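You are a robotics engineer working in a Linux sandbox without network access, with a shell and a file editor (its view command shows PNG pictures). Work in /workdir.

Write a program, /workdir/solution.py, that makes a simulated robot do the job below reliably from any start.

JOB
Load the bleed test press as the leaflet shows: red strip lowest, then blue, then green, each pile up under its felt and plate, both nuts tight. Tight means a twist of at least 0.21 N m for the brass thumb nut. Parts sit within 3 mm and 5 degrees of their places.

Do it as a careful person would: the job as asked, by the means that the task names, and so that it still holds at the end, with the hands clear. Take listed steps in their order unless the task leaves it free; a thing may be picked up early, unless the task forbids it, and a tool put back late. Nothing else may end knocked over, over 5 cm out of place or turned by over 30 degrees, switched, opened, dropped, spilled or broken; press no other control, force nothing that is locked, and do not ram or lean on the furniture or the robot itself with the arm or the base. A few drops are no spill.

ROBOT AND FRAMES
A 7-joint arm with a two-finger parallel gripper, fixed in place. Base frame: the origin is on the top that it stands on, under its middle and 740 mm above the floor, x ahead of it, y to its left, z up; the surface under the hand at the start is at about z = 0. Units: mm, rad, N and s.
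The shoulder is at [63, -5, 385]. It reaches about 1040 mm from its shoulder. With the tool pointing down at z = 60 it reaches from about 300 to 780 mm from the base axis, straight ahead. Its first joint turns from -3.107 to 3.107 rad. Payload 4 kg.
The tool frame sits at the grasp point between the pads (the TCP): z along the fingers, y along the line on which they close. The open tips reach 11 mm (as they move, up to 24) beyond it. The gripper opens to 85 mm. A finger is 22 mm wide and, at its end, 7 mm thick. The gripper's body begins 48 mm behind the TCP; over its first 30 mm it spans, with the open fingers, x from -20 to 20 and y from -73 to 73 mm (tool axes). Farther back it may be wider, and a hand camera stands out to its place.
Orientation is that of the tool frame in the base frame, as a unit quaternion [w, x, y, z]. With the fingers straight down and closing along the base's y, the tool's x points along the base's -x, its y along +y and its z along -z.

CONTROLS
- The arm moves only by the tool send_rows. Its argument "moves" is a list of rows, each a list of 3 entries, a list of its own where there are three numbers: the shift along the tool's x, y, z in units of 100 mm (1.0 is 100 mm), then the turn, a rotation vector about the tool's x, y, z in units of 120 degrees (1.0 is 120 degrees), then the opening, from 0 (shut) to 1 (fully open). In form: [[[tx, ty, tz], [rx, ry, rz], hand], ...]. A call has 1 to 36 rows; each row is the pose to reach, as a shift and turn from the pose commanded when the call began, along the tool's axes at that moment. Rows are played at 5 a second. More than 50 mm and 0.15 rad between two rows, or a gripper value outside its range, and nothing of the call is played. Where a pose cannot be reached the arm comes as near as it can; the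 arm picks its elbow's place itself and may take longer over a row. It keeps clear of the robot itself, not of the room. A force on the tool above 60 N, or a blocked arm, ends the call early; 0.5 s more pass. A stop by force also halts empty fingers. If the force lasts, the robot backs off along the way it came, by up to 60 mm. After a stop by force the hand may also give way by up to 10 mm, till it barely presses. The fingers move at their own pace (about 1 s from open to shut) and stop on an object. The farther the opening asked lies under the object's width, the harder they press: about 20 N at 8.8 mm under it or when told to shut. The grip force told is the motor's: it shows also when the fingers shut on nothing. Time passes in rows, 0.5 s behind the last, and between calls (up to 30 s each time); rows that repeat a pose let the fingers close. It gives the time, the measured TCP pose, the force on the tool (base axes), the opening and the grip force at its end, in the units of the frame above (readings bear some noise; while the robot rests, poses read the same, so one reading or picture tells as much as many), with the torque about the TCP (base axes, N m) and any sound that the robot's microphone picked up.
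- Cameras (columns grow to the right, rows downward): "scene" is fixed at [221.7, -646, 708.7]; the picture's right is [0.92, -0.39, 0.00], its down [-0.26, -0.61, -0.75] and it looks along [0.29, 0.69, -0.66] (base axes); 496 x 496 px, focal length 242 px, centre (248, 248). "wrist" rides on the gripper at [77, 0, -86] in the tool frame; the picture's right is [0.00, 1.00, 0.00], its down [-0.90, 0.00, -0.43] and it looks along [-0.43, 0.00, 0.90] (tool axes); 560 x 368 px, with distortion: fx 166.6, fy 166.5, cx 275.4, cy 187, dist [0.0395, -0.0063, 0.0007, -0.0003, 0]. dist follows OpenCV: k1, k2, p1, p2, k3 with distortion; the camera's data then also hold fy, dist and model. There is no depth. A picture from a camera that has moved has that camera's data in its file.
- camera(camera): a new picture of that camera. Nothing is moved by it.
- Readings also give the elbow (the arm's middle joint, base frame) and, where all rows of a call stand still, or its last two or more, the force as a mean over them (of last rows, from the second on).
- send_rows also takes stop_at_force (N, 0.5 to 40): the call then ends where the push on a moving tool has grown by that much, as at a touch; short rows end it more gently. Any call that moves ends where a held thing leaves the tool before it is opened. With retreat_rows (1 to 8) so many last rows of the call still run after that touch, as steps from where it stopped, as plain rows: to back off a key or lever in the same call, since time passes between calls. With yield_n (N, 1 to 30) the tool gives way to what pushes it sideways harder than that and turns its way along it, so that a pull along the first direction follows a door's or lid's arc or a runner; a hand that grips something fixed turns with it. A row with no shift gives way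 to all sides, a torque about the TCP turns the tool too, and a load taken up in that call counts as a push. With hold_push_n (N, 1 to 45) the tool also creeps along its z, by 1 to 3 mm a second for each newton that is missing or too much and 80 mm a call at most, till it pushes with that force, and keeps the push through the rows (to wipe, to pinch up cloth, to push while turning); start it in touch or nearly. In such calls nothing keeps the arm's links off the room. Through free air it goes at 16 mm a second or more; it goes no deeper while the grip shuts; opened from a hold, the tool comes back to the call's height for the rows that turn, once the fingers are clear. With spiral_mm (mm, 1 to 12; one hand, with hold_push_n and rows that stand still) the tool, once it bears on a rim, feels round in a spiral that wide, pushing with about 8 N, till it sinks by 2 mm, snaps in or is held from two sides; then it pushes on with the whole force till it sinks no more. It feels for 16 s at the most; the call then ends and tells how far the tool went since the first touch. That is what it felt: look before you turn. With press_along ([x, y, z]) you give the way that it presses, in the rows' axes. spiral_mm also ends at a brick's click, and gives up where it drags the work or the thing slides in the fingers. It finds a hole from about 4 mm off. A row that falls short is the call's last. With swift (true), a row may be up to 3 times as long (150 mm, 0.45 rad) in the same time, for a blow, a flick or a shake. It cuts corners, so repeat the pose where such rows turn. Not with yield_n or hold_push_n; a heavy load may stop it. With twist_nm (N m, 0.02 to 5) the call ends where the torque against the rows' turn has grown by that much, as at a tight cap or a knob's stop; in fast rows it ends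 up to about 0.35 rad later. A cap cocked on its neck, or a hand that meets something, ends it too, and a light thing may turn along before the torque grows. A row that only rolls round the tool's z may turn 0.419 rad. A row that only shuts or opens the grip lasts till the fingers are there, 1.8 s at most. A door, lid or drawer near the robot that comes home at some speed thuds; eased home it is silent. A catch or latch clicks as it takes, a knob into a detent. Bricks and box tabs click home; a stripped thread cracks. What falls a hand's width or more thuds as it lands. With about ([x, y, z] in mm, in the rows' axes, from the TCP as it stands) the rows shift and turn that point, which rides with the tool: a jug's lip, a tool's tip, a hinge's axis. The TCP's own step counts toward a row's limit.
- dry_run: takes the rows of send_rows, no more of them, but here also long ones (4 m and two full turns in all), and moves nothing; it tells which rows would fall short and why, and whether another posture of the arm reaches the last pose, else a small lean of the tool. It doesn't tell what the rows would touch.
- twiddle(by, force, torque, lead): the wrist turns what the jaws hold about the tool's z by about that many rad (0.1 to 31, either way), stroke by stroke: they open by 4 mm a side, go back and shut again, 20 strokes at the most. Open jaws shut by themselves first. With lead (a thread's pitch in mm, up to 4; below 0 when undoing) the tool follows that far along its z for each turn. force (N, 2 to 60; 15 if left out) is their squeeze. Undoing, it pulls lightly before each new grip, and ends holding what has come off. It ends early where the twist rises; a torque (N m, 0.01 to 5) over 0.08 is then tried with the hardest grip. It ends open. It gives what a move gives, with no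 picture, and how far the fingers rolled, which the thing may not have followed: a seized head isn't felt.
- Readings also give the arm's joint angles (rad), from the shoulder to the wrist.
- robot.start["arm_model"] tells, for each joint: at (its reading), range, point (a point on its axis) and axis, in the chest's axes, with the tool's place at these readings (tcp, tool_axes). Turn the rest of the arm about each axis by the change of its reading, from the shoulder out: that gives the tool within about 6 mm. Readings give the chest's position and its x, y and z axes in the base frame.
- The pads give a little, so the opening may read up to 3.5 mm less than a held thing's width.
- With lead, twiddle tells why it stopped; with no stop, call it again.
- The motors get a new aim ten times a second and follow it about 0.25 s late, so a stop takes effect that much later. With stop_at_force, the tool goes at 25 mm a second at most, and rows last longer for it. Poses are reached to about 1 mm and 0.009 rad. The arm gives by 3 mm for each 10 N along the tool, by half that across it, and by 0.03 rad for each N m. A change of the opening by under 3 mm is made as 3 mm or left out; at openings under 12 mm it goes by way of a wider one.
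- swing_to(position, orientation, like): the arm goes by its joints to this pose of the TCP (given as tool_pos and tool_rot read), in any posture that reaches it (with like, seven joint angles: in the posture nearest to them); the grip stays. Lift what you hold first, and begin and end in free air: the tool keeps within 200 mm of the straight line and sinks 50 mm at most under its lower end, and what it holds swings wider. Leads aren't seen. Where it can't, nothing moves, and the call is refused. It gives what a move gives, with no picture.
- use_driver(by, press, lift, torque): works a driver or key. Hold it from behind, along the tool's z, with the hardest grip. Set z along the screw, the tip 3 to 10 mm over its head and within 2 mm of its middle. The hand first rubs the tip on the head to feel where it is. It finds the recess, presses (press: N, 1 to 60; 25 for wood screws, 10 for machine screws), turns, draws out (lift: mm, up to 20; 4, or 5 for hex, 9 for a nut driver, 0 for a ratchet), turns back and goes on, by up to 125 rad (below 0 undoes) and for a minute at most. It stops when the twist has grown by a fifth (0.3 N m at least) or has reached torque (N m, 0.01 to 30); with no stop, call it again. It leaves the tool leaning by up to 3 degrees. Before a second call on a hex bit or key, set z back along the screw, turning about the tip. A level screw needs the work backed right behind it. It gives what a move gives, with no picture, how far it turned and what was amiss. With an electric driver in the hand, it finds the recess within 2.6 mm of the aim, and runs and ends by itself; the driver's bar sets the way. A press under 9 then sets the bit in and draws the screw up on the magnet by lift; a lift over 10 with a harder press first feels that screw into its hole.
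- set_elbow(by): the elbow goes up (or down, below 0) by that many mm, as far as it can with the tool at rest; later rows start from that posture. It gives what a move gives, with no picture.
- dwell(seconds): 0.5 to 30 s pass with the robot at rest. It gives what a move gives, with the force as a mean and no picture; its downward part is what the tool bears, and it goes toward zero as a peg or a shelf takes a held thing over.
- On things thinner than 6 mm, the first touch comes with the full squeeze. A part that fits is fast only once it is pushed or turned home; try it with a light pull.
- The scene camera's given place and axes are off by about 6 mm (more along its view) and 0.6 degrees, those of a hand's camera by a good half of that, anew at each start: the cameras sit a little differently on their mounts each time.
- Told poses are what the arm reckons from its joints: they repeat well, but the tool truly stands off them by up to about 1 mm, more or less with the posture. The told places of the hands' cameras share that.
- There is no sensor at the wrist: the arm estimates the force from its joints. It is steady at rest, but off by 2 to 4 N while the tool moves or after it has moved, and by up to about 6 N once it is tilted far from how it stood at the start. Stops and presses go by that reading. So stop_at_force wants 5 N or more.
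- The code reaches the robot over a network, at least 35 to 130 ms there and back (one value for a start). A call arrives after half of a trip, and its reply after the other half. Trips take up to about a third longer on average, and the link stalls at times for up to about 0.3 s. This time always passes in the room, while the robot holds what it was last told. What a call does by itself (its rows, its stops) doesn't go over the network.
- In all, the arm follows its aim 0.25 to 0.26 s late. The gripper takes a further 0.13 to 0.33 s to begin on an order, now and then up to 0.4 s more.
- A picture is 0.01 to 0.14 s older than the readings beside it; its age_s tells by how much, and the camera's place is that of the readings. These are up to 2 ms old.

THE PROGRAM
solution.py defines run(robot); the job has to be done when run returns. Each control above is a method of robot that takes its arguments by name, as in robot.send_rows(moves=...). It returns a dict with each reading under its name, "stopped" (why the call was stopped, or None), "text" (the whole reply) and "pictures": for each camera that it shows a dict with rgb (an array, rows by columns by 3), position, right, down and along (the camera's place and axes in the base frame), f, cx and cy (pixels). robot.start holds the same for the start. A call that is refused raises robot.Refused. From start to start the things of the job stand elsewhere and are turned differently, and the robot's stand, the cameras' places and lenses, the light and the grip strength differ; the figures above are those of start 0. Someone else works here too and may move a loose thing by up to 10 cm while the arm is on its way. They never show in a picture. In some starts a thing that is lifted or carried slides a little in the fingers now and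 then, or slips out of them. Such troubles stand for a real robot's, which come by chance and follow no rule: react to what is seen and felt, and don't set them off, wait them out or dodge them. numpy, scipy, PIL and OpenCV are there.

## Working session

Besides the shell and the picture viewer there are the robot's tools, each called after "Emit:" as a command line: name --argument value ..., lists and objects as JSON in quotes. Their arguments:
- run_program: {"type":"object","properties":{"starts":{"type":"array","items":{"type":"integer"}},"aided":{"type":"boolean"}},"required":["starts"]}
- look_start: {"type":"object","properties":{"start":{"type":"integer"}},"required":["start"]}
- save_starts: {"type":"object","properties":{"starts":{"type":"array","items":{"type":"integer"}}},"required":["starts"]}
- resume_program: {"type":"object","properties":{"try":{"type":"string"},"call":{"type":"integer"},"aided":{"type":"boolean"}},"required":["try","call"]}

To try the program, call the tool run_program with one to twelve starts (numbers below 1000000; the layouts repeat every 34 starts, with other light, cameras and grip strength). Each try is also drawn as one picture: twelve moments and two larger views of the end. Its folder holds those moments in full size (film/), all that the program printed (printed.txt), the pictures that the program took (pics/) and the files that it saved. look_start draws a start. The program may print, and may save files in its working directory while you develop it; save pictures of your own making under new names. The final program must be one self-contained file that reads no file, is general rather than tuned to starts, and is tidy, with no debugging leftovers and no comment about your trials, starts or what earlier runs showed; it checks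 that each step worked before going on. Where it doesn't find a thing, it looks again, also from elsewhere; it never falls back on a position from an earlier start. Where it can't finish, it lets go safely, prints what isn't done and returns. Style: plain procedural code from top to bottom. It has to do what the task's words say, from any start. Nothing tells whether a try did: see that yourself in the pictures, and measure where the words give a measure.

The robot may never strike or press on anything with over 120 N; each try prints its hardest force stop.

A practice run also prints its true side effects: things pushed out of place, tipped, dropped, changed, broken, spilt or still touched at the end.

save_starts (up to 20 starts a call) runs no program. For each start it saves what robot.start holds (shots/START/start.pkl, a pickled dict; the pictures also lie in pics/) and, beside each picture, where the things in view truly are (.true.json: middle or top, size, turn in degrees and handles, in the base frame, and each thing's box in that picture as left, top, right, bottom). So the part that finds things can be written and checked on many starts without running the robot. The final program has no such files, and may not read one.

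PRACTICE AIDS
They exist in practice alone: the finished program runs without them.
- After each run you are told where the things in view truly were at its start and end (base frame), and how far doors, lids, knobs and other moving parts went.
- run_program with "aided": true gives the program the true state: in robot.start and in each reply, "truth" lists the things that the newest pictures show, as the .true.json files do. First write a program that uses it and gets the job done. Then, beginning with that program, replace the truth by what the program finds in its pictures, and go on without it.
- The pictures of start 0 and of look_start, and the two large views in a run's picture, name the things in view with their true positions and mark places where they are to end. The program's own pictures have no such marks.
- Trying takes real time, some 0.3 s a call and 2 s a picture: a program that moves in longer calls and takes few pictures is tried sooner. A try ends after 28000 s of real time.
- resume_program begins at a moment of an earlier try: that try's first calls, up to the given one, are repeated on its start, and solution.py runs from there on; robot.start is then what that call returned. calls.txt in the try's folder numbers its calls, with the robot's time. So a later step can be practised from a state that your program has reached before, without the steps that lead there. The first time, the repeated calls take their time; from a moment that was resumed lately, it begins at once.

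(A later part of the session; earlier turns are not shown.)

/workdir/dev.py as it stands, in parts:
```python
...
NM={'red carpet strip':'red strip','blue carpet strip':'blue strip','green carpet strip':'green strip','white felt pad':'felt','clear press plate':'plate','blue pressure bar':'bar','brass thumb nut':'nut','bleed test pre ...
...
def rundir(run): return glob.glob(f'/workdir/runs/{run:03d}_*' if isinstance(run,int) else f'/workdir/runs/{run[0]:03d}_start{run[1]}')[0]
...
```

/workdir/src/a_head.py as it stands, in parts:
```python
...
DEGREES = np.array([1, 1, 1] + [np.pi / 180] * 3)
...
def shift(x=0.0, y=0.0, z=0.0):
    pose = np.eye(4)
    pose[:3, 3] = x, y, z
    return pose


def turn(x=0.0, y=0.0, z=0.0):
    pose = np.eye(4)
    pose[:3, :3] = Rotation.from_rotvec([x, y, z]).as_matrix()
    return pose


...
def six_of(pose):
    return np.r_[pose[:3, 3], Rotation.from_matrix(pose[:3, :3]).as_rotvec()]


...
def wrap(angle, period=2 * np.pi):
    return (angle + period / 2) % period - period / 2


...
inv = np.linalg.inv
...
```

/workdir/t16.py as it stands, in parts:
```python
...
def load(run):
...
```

```bash
cd /workdir; cat > rel.py <<'E'
# rel.py RUN [starts]: in-press parts' true offsets from the press, at each change
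from dev import *
run=int(sys.argv[1]); starts=list(map(int,sys.argv[2:])) or sorted(int(d.split('start')[1]) for d in glob.glob(f'runs/{run:03d}_*'))
for s in starts:
    P=None; last={}; out=[]; P0=None
    for n in range(len(glob.glob(rundir((run,s))+'/v*.pkl'))):
        r=pickle.load(open(rundir((run,s))+f'/v{n:03d}.pkl','rb')); T=r['truth']
        pr=[t for t in T if t['name']=='bleed test press']
        if not pr: continue
        P=shift(*pr[0]['centre'][:2])@turn(z=np.radians(pr[0]['yaw']))
        if P0 is None: P0=P
        d=six_of(inv(P0)@P)/DEGREES
        if np.hypot(*d[:2])>2.1 or abs(d[5])>1.5: out.append('[v%d t%d PRESS %.0f %.0f y%.0f]'%(n,r['t'],d[0],d[1],d[5])); P0=P
        for t in T:
            k=NM.get(t['name'])
            if k and ('strip' in k or k=='felt'):
                o=(inv(P)@np.r_[t['centre'],1])[:3]
                if np.hypot(*o[:2])<40 and o[2]<90:
                    key=(k[:4],round((o[2]-20)/20)); y=wrap(t['yaw']-pr[0]['yaw'],180)
                    if key not in last or np.hypot(*(o[:2]-last[key][:2]))>1.5:
                        last[key]=o; out.append('%s%d v%d(%.0f %.0f y%.0f)%s'%(key[0],o[2],n,o[0],o[1],y,'!' if np.hypot(*o[:2])>2.4 else ''))
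    print(s,' '.join(out))
E
python3 rel.py 21; for s in 2 4 5 6 7 8 10 11 12 13 14 18; do echo == $s; grep -h -E "NUT|WORK" runs/021_start$s/log.txt | cut -c1-150; done
```

```text
2 red 24 v14(0 0 y0) felt31 v18(0 0 y0) blue43 v25(0 -1 y0) felt51 v29(0 0 y0) gree63 v46(1 0 y0) felt71 v61(1 0 y0)
4 red 24 v14(-1 -1 y0) felt31 v18(-0 0 y-1) blue43 v25(-0 -1 y0) felt51 v29(1 -1 y0) gree63 v36(-0 -1 y0) felt71 v61(-0 0 y0) [v71 t980 PRESS -4 1 y-1]
5 red 24 v14(1 -1 y0) felt31 v35(-1 1 y0) blue43 v42(0 0 y0) felt51 v46(-1 -1 y0) gree63 v53(1 -1 y0) felt70 v67(1 -1 y0) felt51 v67(-1 -1 y0) felt71 v68(0 -1 y0)
6 red 24 v14(0 1 y0) felt31 v18(-1 0 y-1) blue43 v25(3 0 y0)! [v32 t314 PRESS 0 3 y0] blue43 v43(0 0 y0) felt51 v47(-2 2 y0)! red 23 v54(0 -1 y0) gree63 v54(0 1 y0) felt71 v69(-1 1 y0) felt76 v70(-3 1 y0)! blue44 v70(-2 -1 y0) gree65 v70(-2 0 y0) felt51 v71(-5 1 y0)! felt71 v75(-6 2 y0)! gree63 v75(-4 1 y0)! felt71 v76(-7 0 y0)! gree63 v76(-5 -1 y0)! felt31 v76(-2 -2 y-1)! felt70 v77(-7 -0 y1)! felt51 v77(-5 -0 y0)! felt70 v78(-7 -0 y1)! felt51 v78(-5 -0 y0)! felt70 v79(-7 -0 y1)! felt51 v79(-5 -0 y0)! felt70 v80(-7 -0 y1)! felt51 v80(-5 -0 y0)! felt70 v81(-7 -0 y1)! felt51 v81(-5 -0 y0)! felt70 v82(-7 -0 y1)! felt51 v82(-5 -0 y0)! felt70 v83(-7 -0 y1)!
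7 red 24 v14(0 0 y0) felt31 v18(0 0 y0) blue43 v25(-1 0 y0) felt51 v29(0 0 y0) gree63 v36(0 0 y0) felt71 v51(-1 0 y-1) red 23 v56(-3 0 y-1)! felt71 v56(-3 1 y-1)! felt31 v56(-3 0 y-1)! felt70 v69(-3 1 y-1)! felt51 v69(-1 1 y0)
8 red 24 v14(0 0 y0) felt31 v18(0 -1 y0) blue43 v25(0 0 y0) felt51 v29(0 0 y0) gree63 v36(0 -0 y0) felt71 v72(0 -1 y0)
10 red 24 v14(1 0 y0) felt31 v18(-2 0 y0) felt31 v26(1 0 y0) blue43 v33(1 0 y0) felt51 v37(-2 -1 y0) gree63 v44(1 -1 y0) felt71 v59(-2 0 y0) [v72 t976 PRESS -2 -1 y1]
11 red 24 v14(1 0 y0) felt31 v18(0 0 y0) blue43 v25(-1 0 y0) felt51 v29(-1 0 y0) gree63 v47(0 0 y0) felt71 v62(0 0 y0)
12 red 24 v14(-1 1 y0) felt31 v18(1 1 y0) blue43 v25(-0 0 y0) felt51 v29(-1 1 y0) gree63 v36(-0 0 y0) felt71 v62(-0 0 y1)
13 red 24 v14(-0 0 y0) felt31 v32(2 -1 y0) blue43 v39(-0 0 y0) felt51 v43(8 -1 y0)! felt51 v57(2 -1 y0) gree63 v64(1 -1 y0) felt70 v68(-0 0 y0) felt51 v68(2 -1 y0) felt70 v69(-0 0 y0) felt51 v69(2 -1 y0) felt70 v70(-0 0 y0) felt51 v70(2 -1 y0) felt70 v71(-0 0 y0) felt51 v71(2 -1 y0) felt70 v72(-0 0 y0) felt51 v72(2 -1 y0) felt70 v73(-0 0 y0) felt51 v73(2 -1 y0) felt70 v74(-0 0 y0) felt51 v74(2 -1 y0) felt70 v75(-0 0 y0) felt51 v75(2 -1 y0) felt70 v76(-0 0 y0) felt51 v76(2 -1 y0) felt70 v77(-0 0 y0) felt51 v77(2 -1 y0) felt70 v78(-0 0 y0) felt51 v78(2 -1 y0) felt71 v79(-0 0 y0)
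14 red 24 v14(0 -1 y0) felt31 v18(-1 0 y-1) blue43 v25(-1 -1 y0) felt51 v29(1 0 y0) gree63 v36(0 0 y0) felt71 v51(0 -1 y0)
18 red 24 v14(0 -1 y0) felt31 v18(1 -1 y0) blue43 v25(1 1 y1) felt51 v29(0 0 y0) gree63 v36(1 -1 y0) felt71 v71(0 0 y0) gree63 v80(0 0 y0)
== 2
 871.1 NUT 58.0 0.32 True q [ 0.2  0.9 -0.5  1.7  0.5  0.7  0.9] : 0.663 strokes: 2 stopp ([(95.0, 30.0)], [0.0])
 928.4 NUT -58.0 0.32 True q [ 0.8  0.7  0.2  2.  -0.3  0.5 -0.6] : 3.002 strokes: 3 stopp ([(96.0, 62.0)], [0.0])
 953.8 NUT 58.0 0.28 True q [ 0.2  0.9 -0.5  1.7  0.5  0.7  0.9] : 0.017 strokes: 2 stopp ([(95.0, 31.0)], [0.0])
 977.9 NUT -58.0 0.28 True q [ 0.5  0.7 -0.3  2.   0.4  0.5  0.8] : 0.035 strokes: 2 stopp ([(95.0, 62.0)], [0.0])
== 4
 926.5 NUT 58.0 0.32 True q [ 0.9  0.9 -0.6  1.6  0.7  0.8  0.7] : 0.925 strokes: 2 stopp ([(95.0, -172.0)], [90.0])
1040.6 NUT -58.0 0.32 True q [ 1.1  0.7 -0.1  2.   0.1  0.4  0.3] : 0.89 strokes: 2 stoppe ([(95.0, 52.0)], [89.0])
1066.6 NUT 58.0 0.28 True q [ 1.   0.9 -0.5  1.6  0.6  0.8  0.9] : 0.035 strokes: 2 stopp ([(95.0, -165.0)], [89.0])
1092.0 NUT -58.0 0.28 True q [ 1.   0.7 -0.3  2.   0.5  0.5  0.9] : 0.017 strokes: 2 stopp ([(95.0, 43.0)], [89.0])
== 5
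 972.7 NUT 58.0 0.32 True q [ 0.3  0.8 -0.3  1.8  0.3  0.6  0.6] : 1.065 strokes: 2 stopp ([(95.0, -57.0)], [45.0])
1032.2 NUT -58.0 0.32 True q [ 0.5  0.6  0.2  2.1 -0.4  0.4 -0.5] : 2.862 strokes: 3 stopp ([(95.0, 139.0)], [45.0])
1056.8 NUT 58.0 0.28 True q [ 0.2  0.8 -0.4  1.8  0.5  0.7  1. ] : 0.017 strokes: 2 stopp ([(95.0, -58.0)], [45.0])
1084.6 NUT -58.0 0.28 True q [ 0.1  0.7 -0.3  2.1  0.5  0.4  0.8] : 0.035 strokes: 2 stopp ([(96.0, 137.0)], [45.0])
== 6
1101.7 NUT 58.0 0.32 True q [-0.4  0.8 -0.3  1.9  0.3  0.6  0.8] : 0.384 strokes: 2 stopp ([(95.0, -176.0)], [-1.0])
1128.3 NUT -58.0 0.32 True q [-0.5  0.6 -0.2  2.3  0.4  0.3  0.7] : 0.297 strokes: 2 stopp ([(96.0, -26.0)], [-1.0])
1152.1 NUT 58.0 0.28 True q [-0.4  0.7 -0.3  1.9  0.4  0.6  0.8] : 0.279 strokes: 2 stopp ([(95.0, -174.0)], [-1.0])
1179.1 NUT -58.0 0.28 True q [-0.5  0.6 -0.2  2.2  0.4  0.3  0.8] : 0.035 strokes: 2 stopp ([(96.0, -24.0)], [-1.0])
== 7
 911.8 NUT 58.0 0.32 True q [ 0.1  0.8 -0.4  1.8  0.5  0.7  0.8] : 0.017 strokes: 2 stopp ([(95.0, 54.0)], [0.0])
 971.7 NUT -58.0 0.32 True q [ 0.9  0.7  0.4  2.1 -0.6  0.4 -1. ] : 2.793 strokes: 3 stopp ([(95.0, -72.0)], [0.0])
1000.4 NUT 58.0 0.28 True q [ 0.1  0.8 -0.5  1.7  0.5  0.7  0.9] : 0.035 strokes: 2 stopp ([(95.0, 55.0)], [0.0])
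1028.0 NUT -58.0 0.28 True q [ 0.4  0.7 -0.3  2.1  0.4  0.4  0.8] : 0.017 strokes: 2 stopp ([(95.0, -88.0)], [0.0])
== 8
 989.3 NUT 58.0 0.32 True q [ 0.3  1.  -0.4  1.3  0.4  0.9  0. ] : 2.618 strokes: 5 stopp ([(95.0, 3.0)], [-180.0])
1048.7 NUT -58.0 0.32 True q [ 0.7  0.8  0.2  1.8 -0.2  0.6 -0.7] : 3.019 strokes: 3 stopp ([(96.0, -124.0)], [-180.0])
1073.6 NUT 58.0 0.28 True q [ 0.1  1.1 -0.7  1.3  0.7  1.   1. ] : 0.017 strokes: 2 stopp ([(95.0, 4.0)], [-180.0])
1100.4 NUT -58.0 0.28 True q [ 0.3  0.8 -0.4  1.7  0.5  0.7  0.9] : 0.035 strokes: 2 stopp ([(96.0, -120.0)], [-180.0])
== 10
 875.2 NUT 58.0 0.32 True q [ 0.3  0.7 -0.3  1.9  0.4  0.6  0.9] : 0.471 strokes: 2 stopp ([(95.0, 39.0)], [0.0])
 996.7 NUT -58.0 0.32 True q [ 0.5  0.6 -0.2  2.2  0.4  0.3  0.7] : 0.209 strokes: 2 stopp ([(96.0, -61.0)], [1.0])
1022.9 NUT 58.0 0.28 True q [ 0.2  0.7 -0.4  1.9  0.5  0.6  1. ] : 0.035 strokes: 2 stopp ([(95.0, 52.0)], [1.0])
1047.6 NUT -58.0 0.28 True q [ 0.5  0.6 -0.2  2.2  0.4  0.3  0.7] : 0.157 strokes: 2 stopp ([(96.0, -64.0)], [1.0])
== 11
== 12
== 13
1154.9 NUT 58.0 0.32 True q [ 0.1  1.  -0.5  1.3  0.5  0.9  0.2] : 0.681 strokes: 2 stopp ([(95.0, 165.0)], [-135.0])
1343.9 NUT -58.0 0.32 True q [ 0.1  0.8 -0.3  1.8  0.4  0.6  0.6] : 0.367 strokes: 2 stopp ([(96.0, 117.0)], [-135.0])
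1369.0 NUT 58.0 0.28 True q [ 0.1  1.  -0.6  1.3  0.6  1.   0.7] : 0.297 strokes: 2 stopp ([(95.0, 165.0)], [-135.0])
1432.4 NUT -58.0 0.28 True q [ 0.1  0.8 -0.4  1.8  0.5  0.7  0.9] : 0.017 strokes: 2 stopp ([(96.0, 111.0)], [-135.0])
== 14
 804.0 NUT 58.0 0.32 True q [ 0.1  0.8 -0.5  1.7  0.5  0.7  0.8] : 0.471 strokes: 2 stopp ([(95.0, -64.0)], [0.0])
 836.4 NUT -58.0 0.32 True q [ 0.4  0.7 -0.2  2.1  0.3  0.4  0.5] : 1.082 strokes: 2 stopp ([(95.0, -83.0)], [0.0])
 861.7 NUT 58.0 0.28 True q [ 0.1  0.8 -0.5  1.7  0.6  0.7  0.9] : 0.035 strokes: 2 stopp ([(95.0, -59.0)], [0.0])
 887.2 NUT -58.0 0.28 True q [ 0.3  0.7 -0.3  2.1  0.5  0.4  0.9] : 0.017 strokes: 2 stopp ([(95.0, -83.0)], [0.0])
== 18
 965.4 NUT 58.0 0.32 True q [ 0.3  0.8 -0.2  1.8  0.2  0.6  0.3] : 0.855 strokes: 2 stopp ([(95.0, -138.0)], [45.0])
1025.3 NUT -58.0 0.32 True q [ 0.2  0.7 -0.2  2.1  0.4  0.4  0.7] : 0.367 strokes: 2 stopp ([(96.0, 96.0)], [45.0])
1051.5 NUT 58.0 0.28 True q [ 0.2  0.8 -0.3  1.7  0.4  0.6  0.7] : 0.384 strokes: 2 stopp ([(95.0, -136.0)], [45.0])
1102.5 NUT -58.0 0.28 True q [ 0.2  0.7 -0.2  2.1  0.3  0.4  0.7] : 0.384 strokes: 2 stopp ([(96.0, 93.0)], [45.0])
```

```bash
cd /workdir && cat > nuts.py <<'E'
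from dev import *
run=int(sys.argv[1])
for s in map(int,sys.argv[2:]):
    print('==',s)
    for n in range(len(glob.glob(rundir((run,s))+'/v*.pkl'))):
        r=pickle.load(open(rundir((run,s))+f'/v{n:03d}.pkl','rb')); T=r['truth']
        pr=[t for t in T if t['name']=='bleed test press']
        if not pr or not r['job']['nutted']: continue
        P=shift(*pr[0]['centre'][:2])@turn(z=np.radians(pr[0]['yaw']))
        N=sorted([(round((inv(P)@np.r_[t['centre'],1])[0]),t['centre'][2],t['yaw'],t['tilt']) for t in T if 'nut' in t['name'] and t['centre'][2]>50 and t['centre'][2]<115])
        B=[(t['centre'][2],t['tilt']) for t in T if 'bar' in t['name']]
        print(n,r['t'],r['by'][0][:9],r['by'][2][:8],pr[0]['centre'][:2],pr[0]['yaw'],N,B,{k:round(float(v),1) for k,v in r['job']['nutted'].items()})
E
python3 nuts.py 21 4 6 7 10 11 12 13 | cut -c1-190
```

```text
== 4
60 575.9 look_at_n run_down [200.0, 430.0] 90.0 [(58, 103.0, -105.0, 0)] [(90.0, 0)] {58.0: 95.0}
61 685.5 look_at_n run_down [200.0, 430.0] 90.0 [(58, 97.0, -116.0, 0)] [(91.0, 0)] {58.0: 88.7}
62 708.7 locate g [200.0, 430.0] 90.0 [(58, 96.0, 78.0, 0)] [(91.0, 0)] {58.0: 88.8}
63 711.6 locate g [200.0, 430.0] 90.0 [(58, 96.0, 78.0, 0)] [(91.0, 0)] {58.0: 88.8}
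64 723.6 put_in bring [200.0, 430.0] 90.0 [(58, 96.0, 78.0, 0)] [(91.0, 0)] {58.0: 88.8}
65 742.8 look_at_n run_down [200.0, 430.0] 90.0 [(-58, 103.0, 117.0, 0), (58, 96.0, 78.0, 0)] [(91.0, 0)] {58.0: 88.8, -58.0: 95.0}
66 849.4 look_at_n run_down [200.0, 430.0] 90.0 [(-58, 97.0, 89.0, 0), (58, 96.0, 78.0, 0)] [(91.0, 0)] {58.0: 88.8, -58.0: 88.7}
67 875.5 look_at_n tighten [200.0, 430.0] 90.0 [(-58, 96.0, -77.0, 0), (58, 96.0, 78.0, 0)] [(91.0, 0)] {58.0: 88.8, -58.0: 88.8}
68 902.6 look_at_n tighten [200.0, 430.0] 90.0 [(-58, 96.0, -77.0, 0), (58, 96.0, -120.0, 0)] [(91.0, 0)] {58.0: 89.1, -58.0: 88.8}
69 926.5 nut_truth g [200.0, 430.0] 90.0 [(-58, 96.0, -78.0, 0), (58, 95.0, -172.0, 0)] [(91.0, 0)] {58.0: 88.3, -58.0: 88.8}
70 933.2 look_at_n tighten [200.0, 430.0] 90.0 [(-58, 96.0, -78.0, 0), (58, 95.0, -172.0, 0)] [(91.0, 0)] {58.0: 88.3, -58.0: 88.8}
71 980.3 look_at_n tighten [199.0, 426.0] 89.0 [(-58, 96.0, 87.0, 0), (58, 96.0, -161.0, 0)] [(91.0, 0)] {58.0: 88.3, -58.0: 88.0}
72 990.7 look_roun g [199.0, 426.0] 89.0 [(-58, 96.0, 87.0, 0), (58, 96.0, -161.0, 0)] [(91.0, 0)] {58.0: 88.3, -58.0: 88.0}
73 996.0 look_roun g [199.0, 426.0] 89.0 [(-58, 96.0, 87.0, 0), (58, 96.0, -161.0, 0)] [(91.0, 0)] {58.0: 88.3, -58.0: 88.0}
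74 1001.3 look_roun g [199.0, 426.0] 89.0 [(-58, 96.0, 87.0, 0), (58, 96.0, -161.0, 0)] [(91.0, 0)] {58.0: 88.3, -58.0: 88.0}
75 1006.5 look_roun g [199.0, 426.0] 89.0 [(-58, 96.0, 87.0, 0), (58, 96.0, -161.0, 0)] [(91.0, 0)] {58.0: 88.3, -58.0: 88.0}
76 1016.0 look_at_n tighten [199.0, 426.0] 89.0 [(-58, 96.0, 87.0, 0), (58, 96.0, -161.0, 0)] [(91.0, 0)] {58.0: 88.3, -58.0: 88.0}
77 1040.6 nut_truth g [199.0, 426.0] 89.0 [(-58, 95.0, 52.0, 0), (58, 96.0, -161.0, 0)] [(91.0, 0)] {58.0: 88.3, -58.0: 88.3}
78 1045.4 look_at_n tighten [199.0, 426.0] 89.0 [(-58, 95.0, 52.0, 0), (58, 96.0, -161.0, 0)] [(91.0, 0)] {58.0: 88.3, -58.0: 88.3}
79 1066.6 nut_truth g [199.0, 426.0] 89.0 [(-58, 95.0, 52.0, 0), (58, 95.0, -165.0, 0)] [(90.0, 0)] {58.0: 88.9, -58.0: 88.3}
80 1073.9 look_at_n tighten [199.0, 426.0] 89.0 [(-58, 95.0, 52.0, 0), (58, 95.0, -165.0, 0)] [(91.0, 0)] {58.0: 88.9, -58.0: 88.3}
81 1092.0 nut_truth g [199.0, 426.0] 89.0 [(-58, 95.0, 43.0, 0), (58, 95.0, -165.0, 0)] [(91.0, 0)] {58.0: 88.9, -58.0: 88.6}
== 6
68 653.4 look_at_n run_down [430.0, -97.0] 0.0 [(58, 103.0, 105.0, 0)] [(94.0, 0)] {58.0: 95.0}
69 760.1 look_at_n run_down [430.0, -97.0] 0.0 [(58, 97.0, 80.0, 0)] [(91.0, 0)] {58.0: 88.7}
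70 811.5 look_at_n run_down [430.0, -97.0] 0.0 [(58, 95.0, 151.0, 0)] [(96.0, 7)] {58.0: 88.9}
71 827.2 locate g [430.0, -97.0] 0.0 [(58, 95.0, 153.0, 0)] [(95.0, 7)] {58.0: 89.1}
72 830.1 locate g [430.0, -97.0] 0.0 [(58, 95.0, 153.0, 0)] [(95.0, 7)] {58.0: 89.1}
73 842.1 put_in bring [430.0, -97.0] 0.0 [(58, 95.0, 153.0, 0)] [(95.0, 7)] {58.0: 89.1}
74 862.3 look_at_n run_down [430.0, -97.0] 0.0 [(-58, 107.0, -127.0, 7), (58, 95.0, 153.0, 0)] [(95.0, 7)] {58.0: 89.1, -58.0: 95.0}
75 957.4 look_at_n run_down [430.0, -97.0] 0.0 [(-58, 100.0, -113.0, 0), (58, 95.0, 169.0, 0)] [(92.0, 3)] {58.0: 89.1, -58.0: 88.7}
76 1020.6 look_at_n run_down [430.0, -96.0] 0.0 [(-58, 97.0, -116.0, 0), (58, 95.0, -178.0, 1)] [(91.0, 1)] {58.0: 89.1, -58.0: 88.8}
77 1045.4 look_at_n tighten [430.0, -96.0] -1.0 [(-58, 96.0, -26.0, 0), (58, 95.0, -177.0, 0)] [(90.0, 0)] {58.0: 89.1, -58.0: 89.1}
78 1080.5 look_at_n tighten [430.0, -96.0] -1.0 [(-58, 96.0, -26.0, 0), (58, 95.0, -177.0, 0)] [(90.0, 0)] {58.0: 89.6, -58.0: 89.1}
79 1101.7 nut_truth g [430.0, -96.0] -1.0 [(-58, 96.0, -26.0, 0), (58, 95.0, -176.0, 0)] [(90.0, 0)] {58.0: 89.7, -58.0: 89.1}
80 1107.5 look_at_n tighten [430.0, -96.0] -1.0 [(-58, 96.0, -26.0, 0), (58, 95.0, -176.0, 0)] [(90.0, 0)] {58.0: 89.7, -58.0: 89.1}
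81 1128.3 nut_truth g [430.0, -96.0] -1.0 [(-58, 96.0, -26.0, 0), (58, 95.0, -175.0, 0)] [(90.0, 0)] {58.0: 89.7, -58.0: 89.6}
82 1134.1 look_at_n tighten [430.0, -96.0] -1.0 [(-58, 96.0, -26.0, 0), (58, 95.0, -175.0, 0)] [(90.0, 0)] {58.0: 89.7, -58.0: 89.6}
83 1152.1 nut_truth g [430.0, -96.0] -1.0 [(-58, 96.0, -26.0, 0), (58, 95.0, -174.0, 0)] [(90.0, 0)] {58.0: 90.0, -58.0: 89.6}
84 1157.9 look_at_n tighten [430.0, -96.0] -1.0 [(-58, 96.0, -26.0, 0), (58, 95.0, -174.0, 0)] [(90.0, 0)] {58.0: 90.0, -58.0: 89.6}
85 1179.1 nut_truth g [430.0, -96.0] -1.0 [(-58, 96.0, -24.0, 0), (58, 95.0, -169.0, 0)] [(90.0, 0)] {58.0: 90.0, -58.0: 89.7}
== 7
50 491.3 look_at_n run_down [430.0, 200.0] 0.0 [(58, 103.0, 168.0, 0)] [(90.0, 0)] {58.0: 95.0}
51 604.9 look_at_n run_down [430.0, 200.0] 0.0 [(58, 97.0, 140.0, 0)] [(91.0, 0)] {58.0: 88.7}
52 645.5 locate g [430.0, 200.0] 0.0 [(58, 95.0, -34.0, 0)] [(94.0, 5)] {58.0: 88.7}
53 648.5 locate g [430.0, 200.0] 0.0 [(58, 95.0, -34.0, 0)] [(94.0, 5)] {58.0: 88.7}
54 659.4 put_in bring [430.0, 200.0] 0.0 [(58, 95.0, -34.0, 0)] [(94.0, 5)] {58.0: 88.7}
55 675.4 look_at_n run_down [430.0, 200.0] 0.0 [(-58, 104.0, -96.0, 5), (58, 95.0, -34.0, 0)] [(94.0, 5)] {58.0: 88.7, -58.0: 95.0}
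56 779.5 look_at_n run_down [430.0, 200.0] 0.0 [(-58, 100.0, -118.0, 0), (58, 95.0, 71.0, 0)] [(92.0, 2)] {58.0: 88.7, -58.0: 88.7}
57 834.2 look_at_n run_down [430.0, 200.0] 0.0 [(-58, 97.0, 130.0, 0), (58, 95.0, 71.0, 0)] [(91.0, 1)] {58.0: 88.7, -58.0: 89.0}
58 844.6 look_roun g [430.0, 200.0] 0.0 [(-58, 97.0, 130.0, 0), (58, 95.0, 71.0, 0)] [(91.0, 1)] {58.0: 88.7, -58.0: 89.0}
59 849.8 look_roun g [430.0, 200.0] 0.0 [(-58, 97.0, 130.0, 0), (58, 95.0, 71.0, 0)] [(91.0, 1)] {58.0: 88.7, -58.0: 89.0}
60 855.1 look_roun g [430.0, 200.0] 0.0 [(-58, 97.0, 130.0, 0), (58, 95.0, 71.0, 0)] [(91.0, 1)] {58.0: 88.7, -58.0: 89.0}
61 860.3 look_roun g [430.0, 200.0] 0.0 [(-58, 97.0, 130.0, 0), (58, 95.0, 71.0, 0)] [(91.0, 1)] {58.0: 88.7, -58.0: 89.0}
62 869.6 look_at_n run_down [430.0, 200.0] 0.0 [(-58, 97.0, 130.0, 0), (58, 95.0, 71.0, 0)] [(91.0, 1)] {58.0: 88.7, -58.0: 89.0}
63 890.8 look_at_n tighten [430.0, 200.0] 0.0 [(-58, 97.0, -36.0, 0), (58, 95.0, 72.0, 0)] [(91.0, 1)] {58.0: 88.7, -58.0: 89.0}
64 911.8 nut_truth g [430.0, 200.0] 0.0 [(-58, 97.0, -36.0, 0), (58, 95.0, 54.0, 0)] [(91.0, 1)] {58.0: 88.0, -58.0: 89.0}
65 918.5 look_at_n tighten [430.0, 200.0] 0.0 [(-58, 97.0, -36.0, 0), (58, 95.0, 54.0, 0)] [(91.0, 1)] {58.0: 88.0, -58.0: 89.0}
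66 944.3 look_at_n tighten [430.0, 200.0] 0.0 [(-58, 96.0, 123.0, 0), (58, 95.0, 54.0, 0)] [(91.0, 0)] {58.0: 88.0, -58.0: 89.0}
67 971.7 nut_truth g [430.0, 200.0] 0.0 [(-58, 95.0, -72.0, 0), (58, 95.0, 54.0, 0)] [(90.0, 0)] {58.0: 88.0, -58.0: 88.0}
68 979.4 look_at_n tighten [430.0, 200.0] 0.0 [(-58, 95.0, -72.0, 0), (58, 95.0, 54.0, 0)] [(90.0, 0)] {58.0: 88.0, -58.0: 88.0}
69 1000.4 nut_truth g [430.0, 200.0] 0.0 [(-58, 95.0, -72.0, 0), (58, 95.0, 55.0, 0)] [(90.0, 0)] {58.0: 88.0, -58.0: 88.0}
70 1007.4 look_at_n tighten [430.0, 200.0] 0.0 [(-58, 95.0, -72.0, 0), (58, 95.0, 55.0, 0)] [(90.0, 0)] {58.0: 88.0, -58.0: 88.0}
71 1028.0 nut_truth g [430.0, 200.0] 0.0 [(-58, 95.0, -88.0, 0), (58, 95.0, 55.0, 0)] [(90.0, 0)] {58.0: 88.0, -58.0: 88.0}
== 10
58 555.6 look_at_n run_down [380.0, 200.0] 0.0 [(58, 103.0, 165.0, 0)] [(90.0, 0)] {58.0: 95.0}
59 660.3 look_at_n run_down [380.0, 200.0] 0.0 [(58, 97.0, 136.0, 0)] [(91.0, 0)] {58.0: 88.7}
60 673.0 locate g [380.0, 200.0] 0.0 [(58, 97.0, 136.0, 0)] [(91.0, 0)] {58.0: 88.3}
61 676.4 locate g [380.0, 200.0] 0.0 [(58, 97.0, 136.0, 0)] [(91.0, 0)] {58.0: 88.3}
62 686.1 put_in bring [380.0, 200.0] 0.0 [(58, 97.0, 136.0, 0)] [(91.0, 0)] {58.0: 88.3}
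63 703.6 look_at_n run_down [380.0, 200.0] 0.0 [(-58, 103.0, -65.0, 0), (58, 97.0, 136.0, 0)] [(91.0, 0)] {58.0: 88.3, -58.0: 95.0}
64 791.3 look_at_n run_down [380.0, 200.0] 0.0 [(-58, 97.0, 69.0, 0), (58, 97.0, 136.0, 0)] [(91.0, 0)] {58.0: 88.3, -58.0: 88.7}
65 802.5 look_at_n tighten [380.0, 200.0] 0.0 [(-58, 97.0, 69.0, 0), (58, 97.0, 136.0, 0)] [(91.0, 0)] {58.0: 88.3, -58.0: 88.2}
66 828.7 look_at_n tighten [380.0, 200.0] 0.0 [(-58, 97.0, 69.0, 0), (58, 96.0, -65.0, 0)] [(91.0, 0)] {58.0: 88.7, -58.0: 88.2}
67 854.2 look_at_n tighten [380.0, 200.0] 0.0 [(-58, 97.0, 69.0, 0), (58, 95.0, 95.0, 0)] [(91.0, 1)] {58.0: 88.0, -58.0: 88.2}
68 875.2 nut_truth g [380.0, 200.0] 0.0 [(-58, 97.0, 69.0, 0), (58, 95.0, 39.0, 0)] [(90.0, 0)] {58.0: 88.0, -58.0: 88.2}
69 882.0 look_at_n tighten [380.0, 200.0] 0.0 [(-58, 97.0, 69.0, 0), (58, 95.0, 39.0, 0)] [(91.0, 1)] {58.0: 88.0, -58.0: 88.2}
70 905.9 look_at_n tighten [380.0, 200.0] 0.0 [(-58, 97.0, -131.0, 0), (58, 95.0, 39.0, 0)] [(91.0, 1)] {58.0: 88.0, -58.0: 88.8}
71 931.8 look_at_n tighten [380.0, 200.0] 0.0 [(-58, 96.0, 29.0, 0), (58, 95.0, 40.0, 0)] [(91.0, 0)] {58.0: 88.0, -58.0: 88.2}
72 976.4 look_at_n tighten [378.0, 199.0] 1.0 [(-58, 96.0, -56.0, 0), (58, 95.0, 51.0, 0)] [(91.0, 0)] {58.0: 88.0, -58.0: 88.0}
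73 996.7 nut_truth g [378.0, 199.0] 1.0 [(-58, 96.0, -61.0, 0), (58, 95.0, 51.0, 0)] [(91.0, 0)] {58.0: 88.0, -58.0: 89.0}
74 1002.3 look_at_n tighten [378.0, 199.0] 1.0 [(-58, 96.0, -61.0, 0), (58, 95.0, 51.0, 0)] [(91.0, 0)] {58.0: 88.0, -58.0: 89.0}
75 1022.9 nut_truth g [378.0, 199.0] 1.0 [(-58, 96.0, -61.0, 0), (58, 95.0, 52.0, 0)] [(91.0, 0)] {58.0: 88.7, -58.0: 89.0}
76 1029.8 look_at_n tighten [378.0, 199.0] 1.0 [(-58, 96.0, -61.0, 0), (58, 95.0, 52.0, 0)] [(91.0, 0)] {58.0: 88.7, -58.0: 89.0}
77 1047.6 nut_truth g [378.0, 199.0] 1.0 [(-58, 96.0, -64.0, 0), (58, 95.0, 52.0, 0)] [(91.0, 0)] {58.0: 88.7, -58.0: 89.2}
== 11
61 551.3 look_at_n run_down [430.0, 250.0] 0.0 [(58, 103.0, 144.0, 0)] [(94.0, 0)] {58.0: 95.0}
62 661.1 look_at_n run_down [430.0, 250.0] 0.0 [(58, 97.0, 124.0, 0)] [(91.0, 0)] {58.0: 88.7}
63 683.3 locate g [430.0, 250.0] 0.0 [(58, 96.0, -39.0, 0)] [(91.0, 0)] {58.0: 89.2}
64 686.0 locate g [430.0, 250.0] 0.0 [] [(91.0, 0)] {58.0: 89.2}
65 696.6 put_in bring [430.0, 250.0] 0.0 [(58, 96.0, -39.0, 0)] [(91.0, 0)] {58.0: 89.2}
66 717.0 look_at_n run_down [430.0, 250.0] 0.0 [(-58, 103.0, 148.0, 0), (58, 96.0, -39.0, 0)] [(91.0, 0)] {58.0: 89.2, -58.0: 95.0}
== 12
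61 608.6 look_at_n run_down [191.0, -544.0] 135.0 [(58, 103.0, -58.0, 0)] [(90.0, 0)] {58.0: 95.0}
62 718.3 look_at_n run_down [191.0, -544.0] 135.0 [(58, 97.0, -77.0, 0)] [(91.0, 0)] {58.0: 88.7}
63 731.3 locate g [191.0, -544.0] 135.0 [(58, 97.0, -77.0, 0)] [(91.0, 0)] {58.0: 89.0}
64 734.3 locate g [191.0, -544.0] 135.0 [(58, 97.0, -77.0, 0)] [(91.0, 0)] {58.0: 89.0}
65 744.8 put_in bring [191.0, -544.0] 135.0 [(58, 97.0, -77.0, 0)] [(91.0, 0)] {58.0: 89.0}
66 762.5 look_at_n run_down [191.0, -544.0] 135.0 [(-58, 103.0, 83.0, 0), (58, 97.0, -77.0, 0)] [(91.0, 0)] {58.0: 89.0, -58.0: 95.0}
67 777.8 look_at_n run_down [191.0, -544.0] 135.0 [(-58, 103.0, 83.0, 0), (58, 97.0, -77.0, 0)] [(91.0, 0)] {58.0: 89.0, -58.0: 95.0}
68 789.6 look_at_n run_down [191.0, -544.0] 135.0 [(-58, 103.0, 83.0, 0), (58, 97.0, -77.0, 0)] [(91.0, 0)] {58.0: 89.0, -58.0: 95.0}
69 804.9 look_at_n run_down [191.0, -544.0] 135.0 [(-58, 103.0, 83.0, 0), (58, 97.0, -77.0, 0)] [(91.0, 0)] {58.0: 89.0, -58.0: 95.0}
70 820.1 look_at_n run_down [191.0, -544.0] 135.0 [(-58, 103.0, 83.0, 0), (58, 97.0, -77.0, 0)] [(91.0, 0)] {58.0: 89.0, -58.0: 95.0}
== 13
78 756.0 look_at_n run_down [545.0, 191.0] -135.0 [(-58, 103.0, -93.0, 0)] [(90.0, 0)] {58.0: 95.0}
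79 877.9 look_at_n run_down [545.0, 191.0] -135.0 [(-58, 97.0, -105.0, 0)] [(91.0, 0)] {58.0: 88.7}
80 913.3 locate g [545.0, 191.0] -135.0 [(-58, 96.0, -75.0, 0)] [(91.0, 0)] {58.0: 88.9}
81 916.3 locate g [545.0, 191.0] -135.0 [(-58, 96.0, -75.0, 0)] [(91.0, 0)] {58.0: 88.9}
82 926.8 put_in bring [545.0, 191.0] -135.0 [(-58, 96.0, -75.0, 0)] [(91.0, 0)] {58.0: 88.9}
83 945.4 look_at_n run_down [545.0, 191.0] -135.0 [(-58, 96.0, -75.0, 0), (58, 103.0, 163.0, 0)] [(91.0, 0)] {58.0: 88.9, -58.0: 95.0}
84 1051.8 look_at_n run_down [545.0, 191.0] -135.0 [(-58, 96.0, -75.0, 0), (58, 97.0, 142.0, 0)] [(91.0, 0)] {58.0: 88.9, -58.0: 88.7}
85 1062.0 look_roun g [545.0, 191.0] -135.0 [(-58, 96.0, -75.0, 0), (58, 97.0, 142.0, 0)] [(91.0, 0)] {58.0: 88.9, -58.0: 88.7}
86 1067.2 look_roun g [545.0, 191.0] -135.0 [(-58, 96.0, -75.0, 0), (58, 97.0, 142.0, 0)] [(91.0, 0)] {58.0: 88.9, -58.0: 88.7}
87 1072.5 look_roun g [545.0, 191.0] -135.0 [(-58, 96.0, -75.0, 0), (58, 97.0, 142.0, 0)] [(91.0, 0)] {58.0: 88.9, -58.0: 88.7}
88 1077.9 look_roun g [545.0, 191.0] -135.0 [(-58, 96.0, -75.0, 0), (58, 97.0, 142.0, 0)] [(91.0, 0)] {58.0: 88.9, -58.0: 88.7}
89 1087.4 look_at_n run_down [545.0, 191.0] -135.0 [(-58, 96.0, -75.0, 0), (58, 97.0, 142.0, 0)] [(91.0, 0)] {58.0: 88.9, -58.0: 88.7}
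90 1102.7 look_at_n tighten [545.0, 191.0] -135.0 [(-58, 96.0, -75.0, 0), (58, 97.0, 142.0, 0)] [(91.0, 0)] {58.0: 88.9, -58.0: 88.0}
91 1132.1 look_at_n tighten [545.0, 191.0] -135.0 [(-58, 95.0, 171.0, 0), (58, 97.0, 142.0, 0)] [(91.0, 1)] {58.0: 88.0, -58.0: 88.0}
92 1154.9 nut_truth g [545.0, 191.0] -135.0 [(-58, 95.0, 165.0, 0), (58, 97.0, 142.0, 0)] [(91.0, 1)] {58.0: 88.0, -58.0: 88.0}
93 1160.6 look_at_n tighten [545.0, 191.0] -135.0 [(-58, 95.0, 165.0, 0), (58, 97.0, 142.0, 0)] [(91.0, 1)] {58.0: 88.0, -58.0: 88.0}
94 1170.9 look_roun g [545.0, 191.0] -135.0 [(-58, 95.0, 165.0, 0), (58, 97.0, 142.0, 0)] [(91.0, 1)] {58.0: 88.0, -58.0: 88.0}
95 1176.0 look_roun g [545.0, 191.0] -135.0 [(-58, 95.0, 165.0, 0), (58, 97.0, 142.0, 0)] [(91.0, 1)] {58.0: 88.0, -58.0: 88.0}
96 1181.2 look_roun g [545.0, 191.0] -135.0 [(-58, 95.0, 165.0, 0), (58, 97.0, 142.0, 0)] [(91.0, 1)] {58.0: 88.0, -58.0: 88.0}
97 1186.5 look_roun g [545.0, 191.0] -135.0 [(-58, 95.0, 165.0, 0), (58, 97.0, 142.0, 0)] [(91.0, 1)] {58.0: 88.0, -58.0: 88.0}
98 1196.0 look_at_n tighten [545.0, 191.0] -135.0 [(-58, 95.0, 165.0, 0), (58, 97.0, 142.0, 0)] [(91.0, 1)] {58.0: 88.0, -58.0: 88.0}
99 1222.9 look_at_n tighten [545.0, 191.0] -135.0 [(-58, 95.0, 165.0, 0), (58, 96.0, -56.0, 0)] [(91.0, 0)] {58.0: 88.0, -58.0: 88.0}
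100 1233.1 look_roun g [545.0, 191.0] -135.0 [(-58, 95.0, 165.0, 0), (58, 96.0, -56.0, 0)] [(91.0, 0)] {58.0: 88.0, -58.0: 88.0}
101 1238.3 look_roun g [545.0, 191.0] -135.0 [(-58, 95.0, 165.0, 0), (58, 96.0, -56.0, 0)] [(91.0, 0)] {58.0: 88.0, -58.0: 88.0}
102 1243.5 look_roun g [545.0, 191.0] -135.0 [(-58, 95.0, 165.0, 0), (58, 96.0, -56.0, 0)] [(91.0, 0)] {58.0: 88.0, -58.0: 88.0}
103 1248.8 look_roun g [545.0, 191.0] -135.0 [(-58, 95.0, 165.0, 0), (58, 96.0, -56.0, 0)] [(91.0, 0)] {58.0: 88.0, -58.0: 88.0}
104 1258.5 look_at_n tighten [545.0, 191.0] -135.0 [(-58, 95.0, 165.0, 0), (58, 96.0, -56.0, 0)] [(91.0, 0)] {58.0: 88.0, -58.0: 88.0}
105 1288.6 look_at_n tighten [545.0, 191.0] -135.0 [(-58, 95.0, 165.0, 0), (58, 96.0, 128.0, 0)] [(91.0, 0)] {58.0: 88.0, -58.0: 88.0}
106 1299.0 look_roun g [545.0, 191.0] -135.0 [(-58, 95.0, 165.0, 0), (58, 96.0, 128.0, 0)] [(91.0, 0)] {58.0: 88.0, -58.0: 88.0}
107 1304.3 look_roun g [545.0, 191.0] -135.0 [(-58, 95.0, 165.0, 0), (58, 96.0, 128.0, 0)] [(91.0, 0)] {58.0: 88.0, -58.0: 88.0}
108 1309.5 look_roun g [545.0, 191.0] -135.0 [(-58, 95.0, 165.0, 0), (58, 96.0, 128.0, 0)] [(91.0, 0)] {58.0: 88.0, -58.0: 88.0}
109 1314.7 look_roun g [545.0, 191.0] -135.0 [(-58, 95.0, 165.0, 0), (58, 96.0, 128.0, 0)] [(91.0, 0)] {58.0: 88.0, -58.0: 88.0}
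110 1324.1 look_at_n tighten [545.0, 191.0] -135.0 [(-58, 95.0, 165.0, 0), (58, 96.0, 128.0, 0)] [(91.0, 0)] {58.0: 88.0, -58.0: 88.0}
111 1343.9 nut_truth g [545.0, 191.0] -135.0 [(-58, 95.0, 165.0, 0), (58, 96.0, 117.0, 0)] [(90.0, 0)] {58.0: 88.0, -58.0: 88.0}
112 1349.3 look_at_n tighten [545.0, 191.0] -135.0 [(-58, 95.0, 165.0, 0), (58, 96.0, 117.0, 0)] [(90.0, 0)] {58.0: 88.0, -58.0: 88.0}
113 1369.0 nut_truth g [545.0, 191.0] -135.0 [(-58, 95.0, 165.0, 0), (58, 96.0, 117.0, 0)] [(90.0, 0)] {58.0: 88.0, -58.0: 88.0}
114 1375.6 look_at_n tighten [545.0, 191.0] -135.0 [(-58, 95.0, 165.0, 0), (58, 96.0, 117.0, 0)] [(90.0, 0)] {58.0: 88.0, -58.0: 88.0}
115 1385.9 look_roun g [545.0, 191.0] -135.0 [(-58, 95.0, 165.0, 0), (58, 96.0, 117.0, 0)] [(90.0, 0)] {58.0: 88.0, -58.0: 88.0}
116 1391.0 look_roun g [545.0, 191.0] -135.0 [(-58, 95.0, 165.0, 0), (58, 96.0, 117.0, 0)] [(90.0, 0)] {58.0: 88.0, -58.0: 88.0}
117 1396.3 look_roun g [545.0, 191.0] -135.0 [(-58, 95.0, 165.0, 0), (58, 96.0, 117.0, 0)] [(90.0, 0)] {58.0: 88.0, -58.0: 88.0}
118 1401.6 look_roun g [545.0, 191.0] -135.0 [(-58, 95.0, 165.0, 0), (58, 96.0, 117.0, 0)] [(90.0, 0)] {58.0: 88.0, -58.0: 88.0}
119 1411.1 look_at_n tighten [545.0, 191.0] -135.0 [(-58, 95.0, 165.0, 0), (58, 96.0, 117.0, 0)] [(90.0, 0)] {58.0: 88.0, -58.0: 88.0}
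120 1432.4 nut_truth g [545.0, 191.0] -135.0 [(-58, 95.0, 165.0, 0), (58, 96.0, 111.0, 0)] [(90.0, 0)] {58.0: 88.0, -58.0: 88.0}
```

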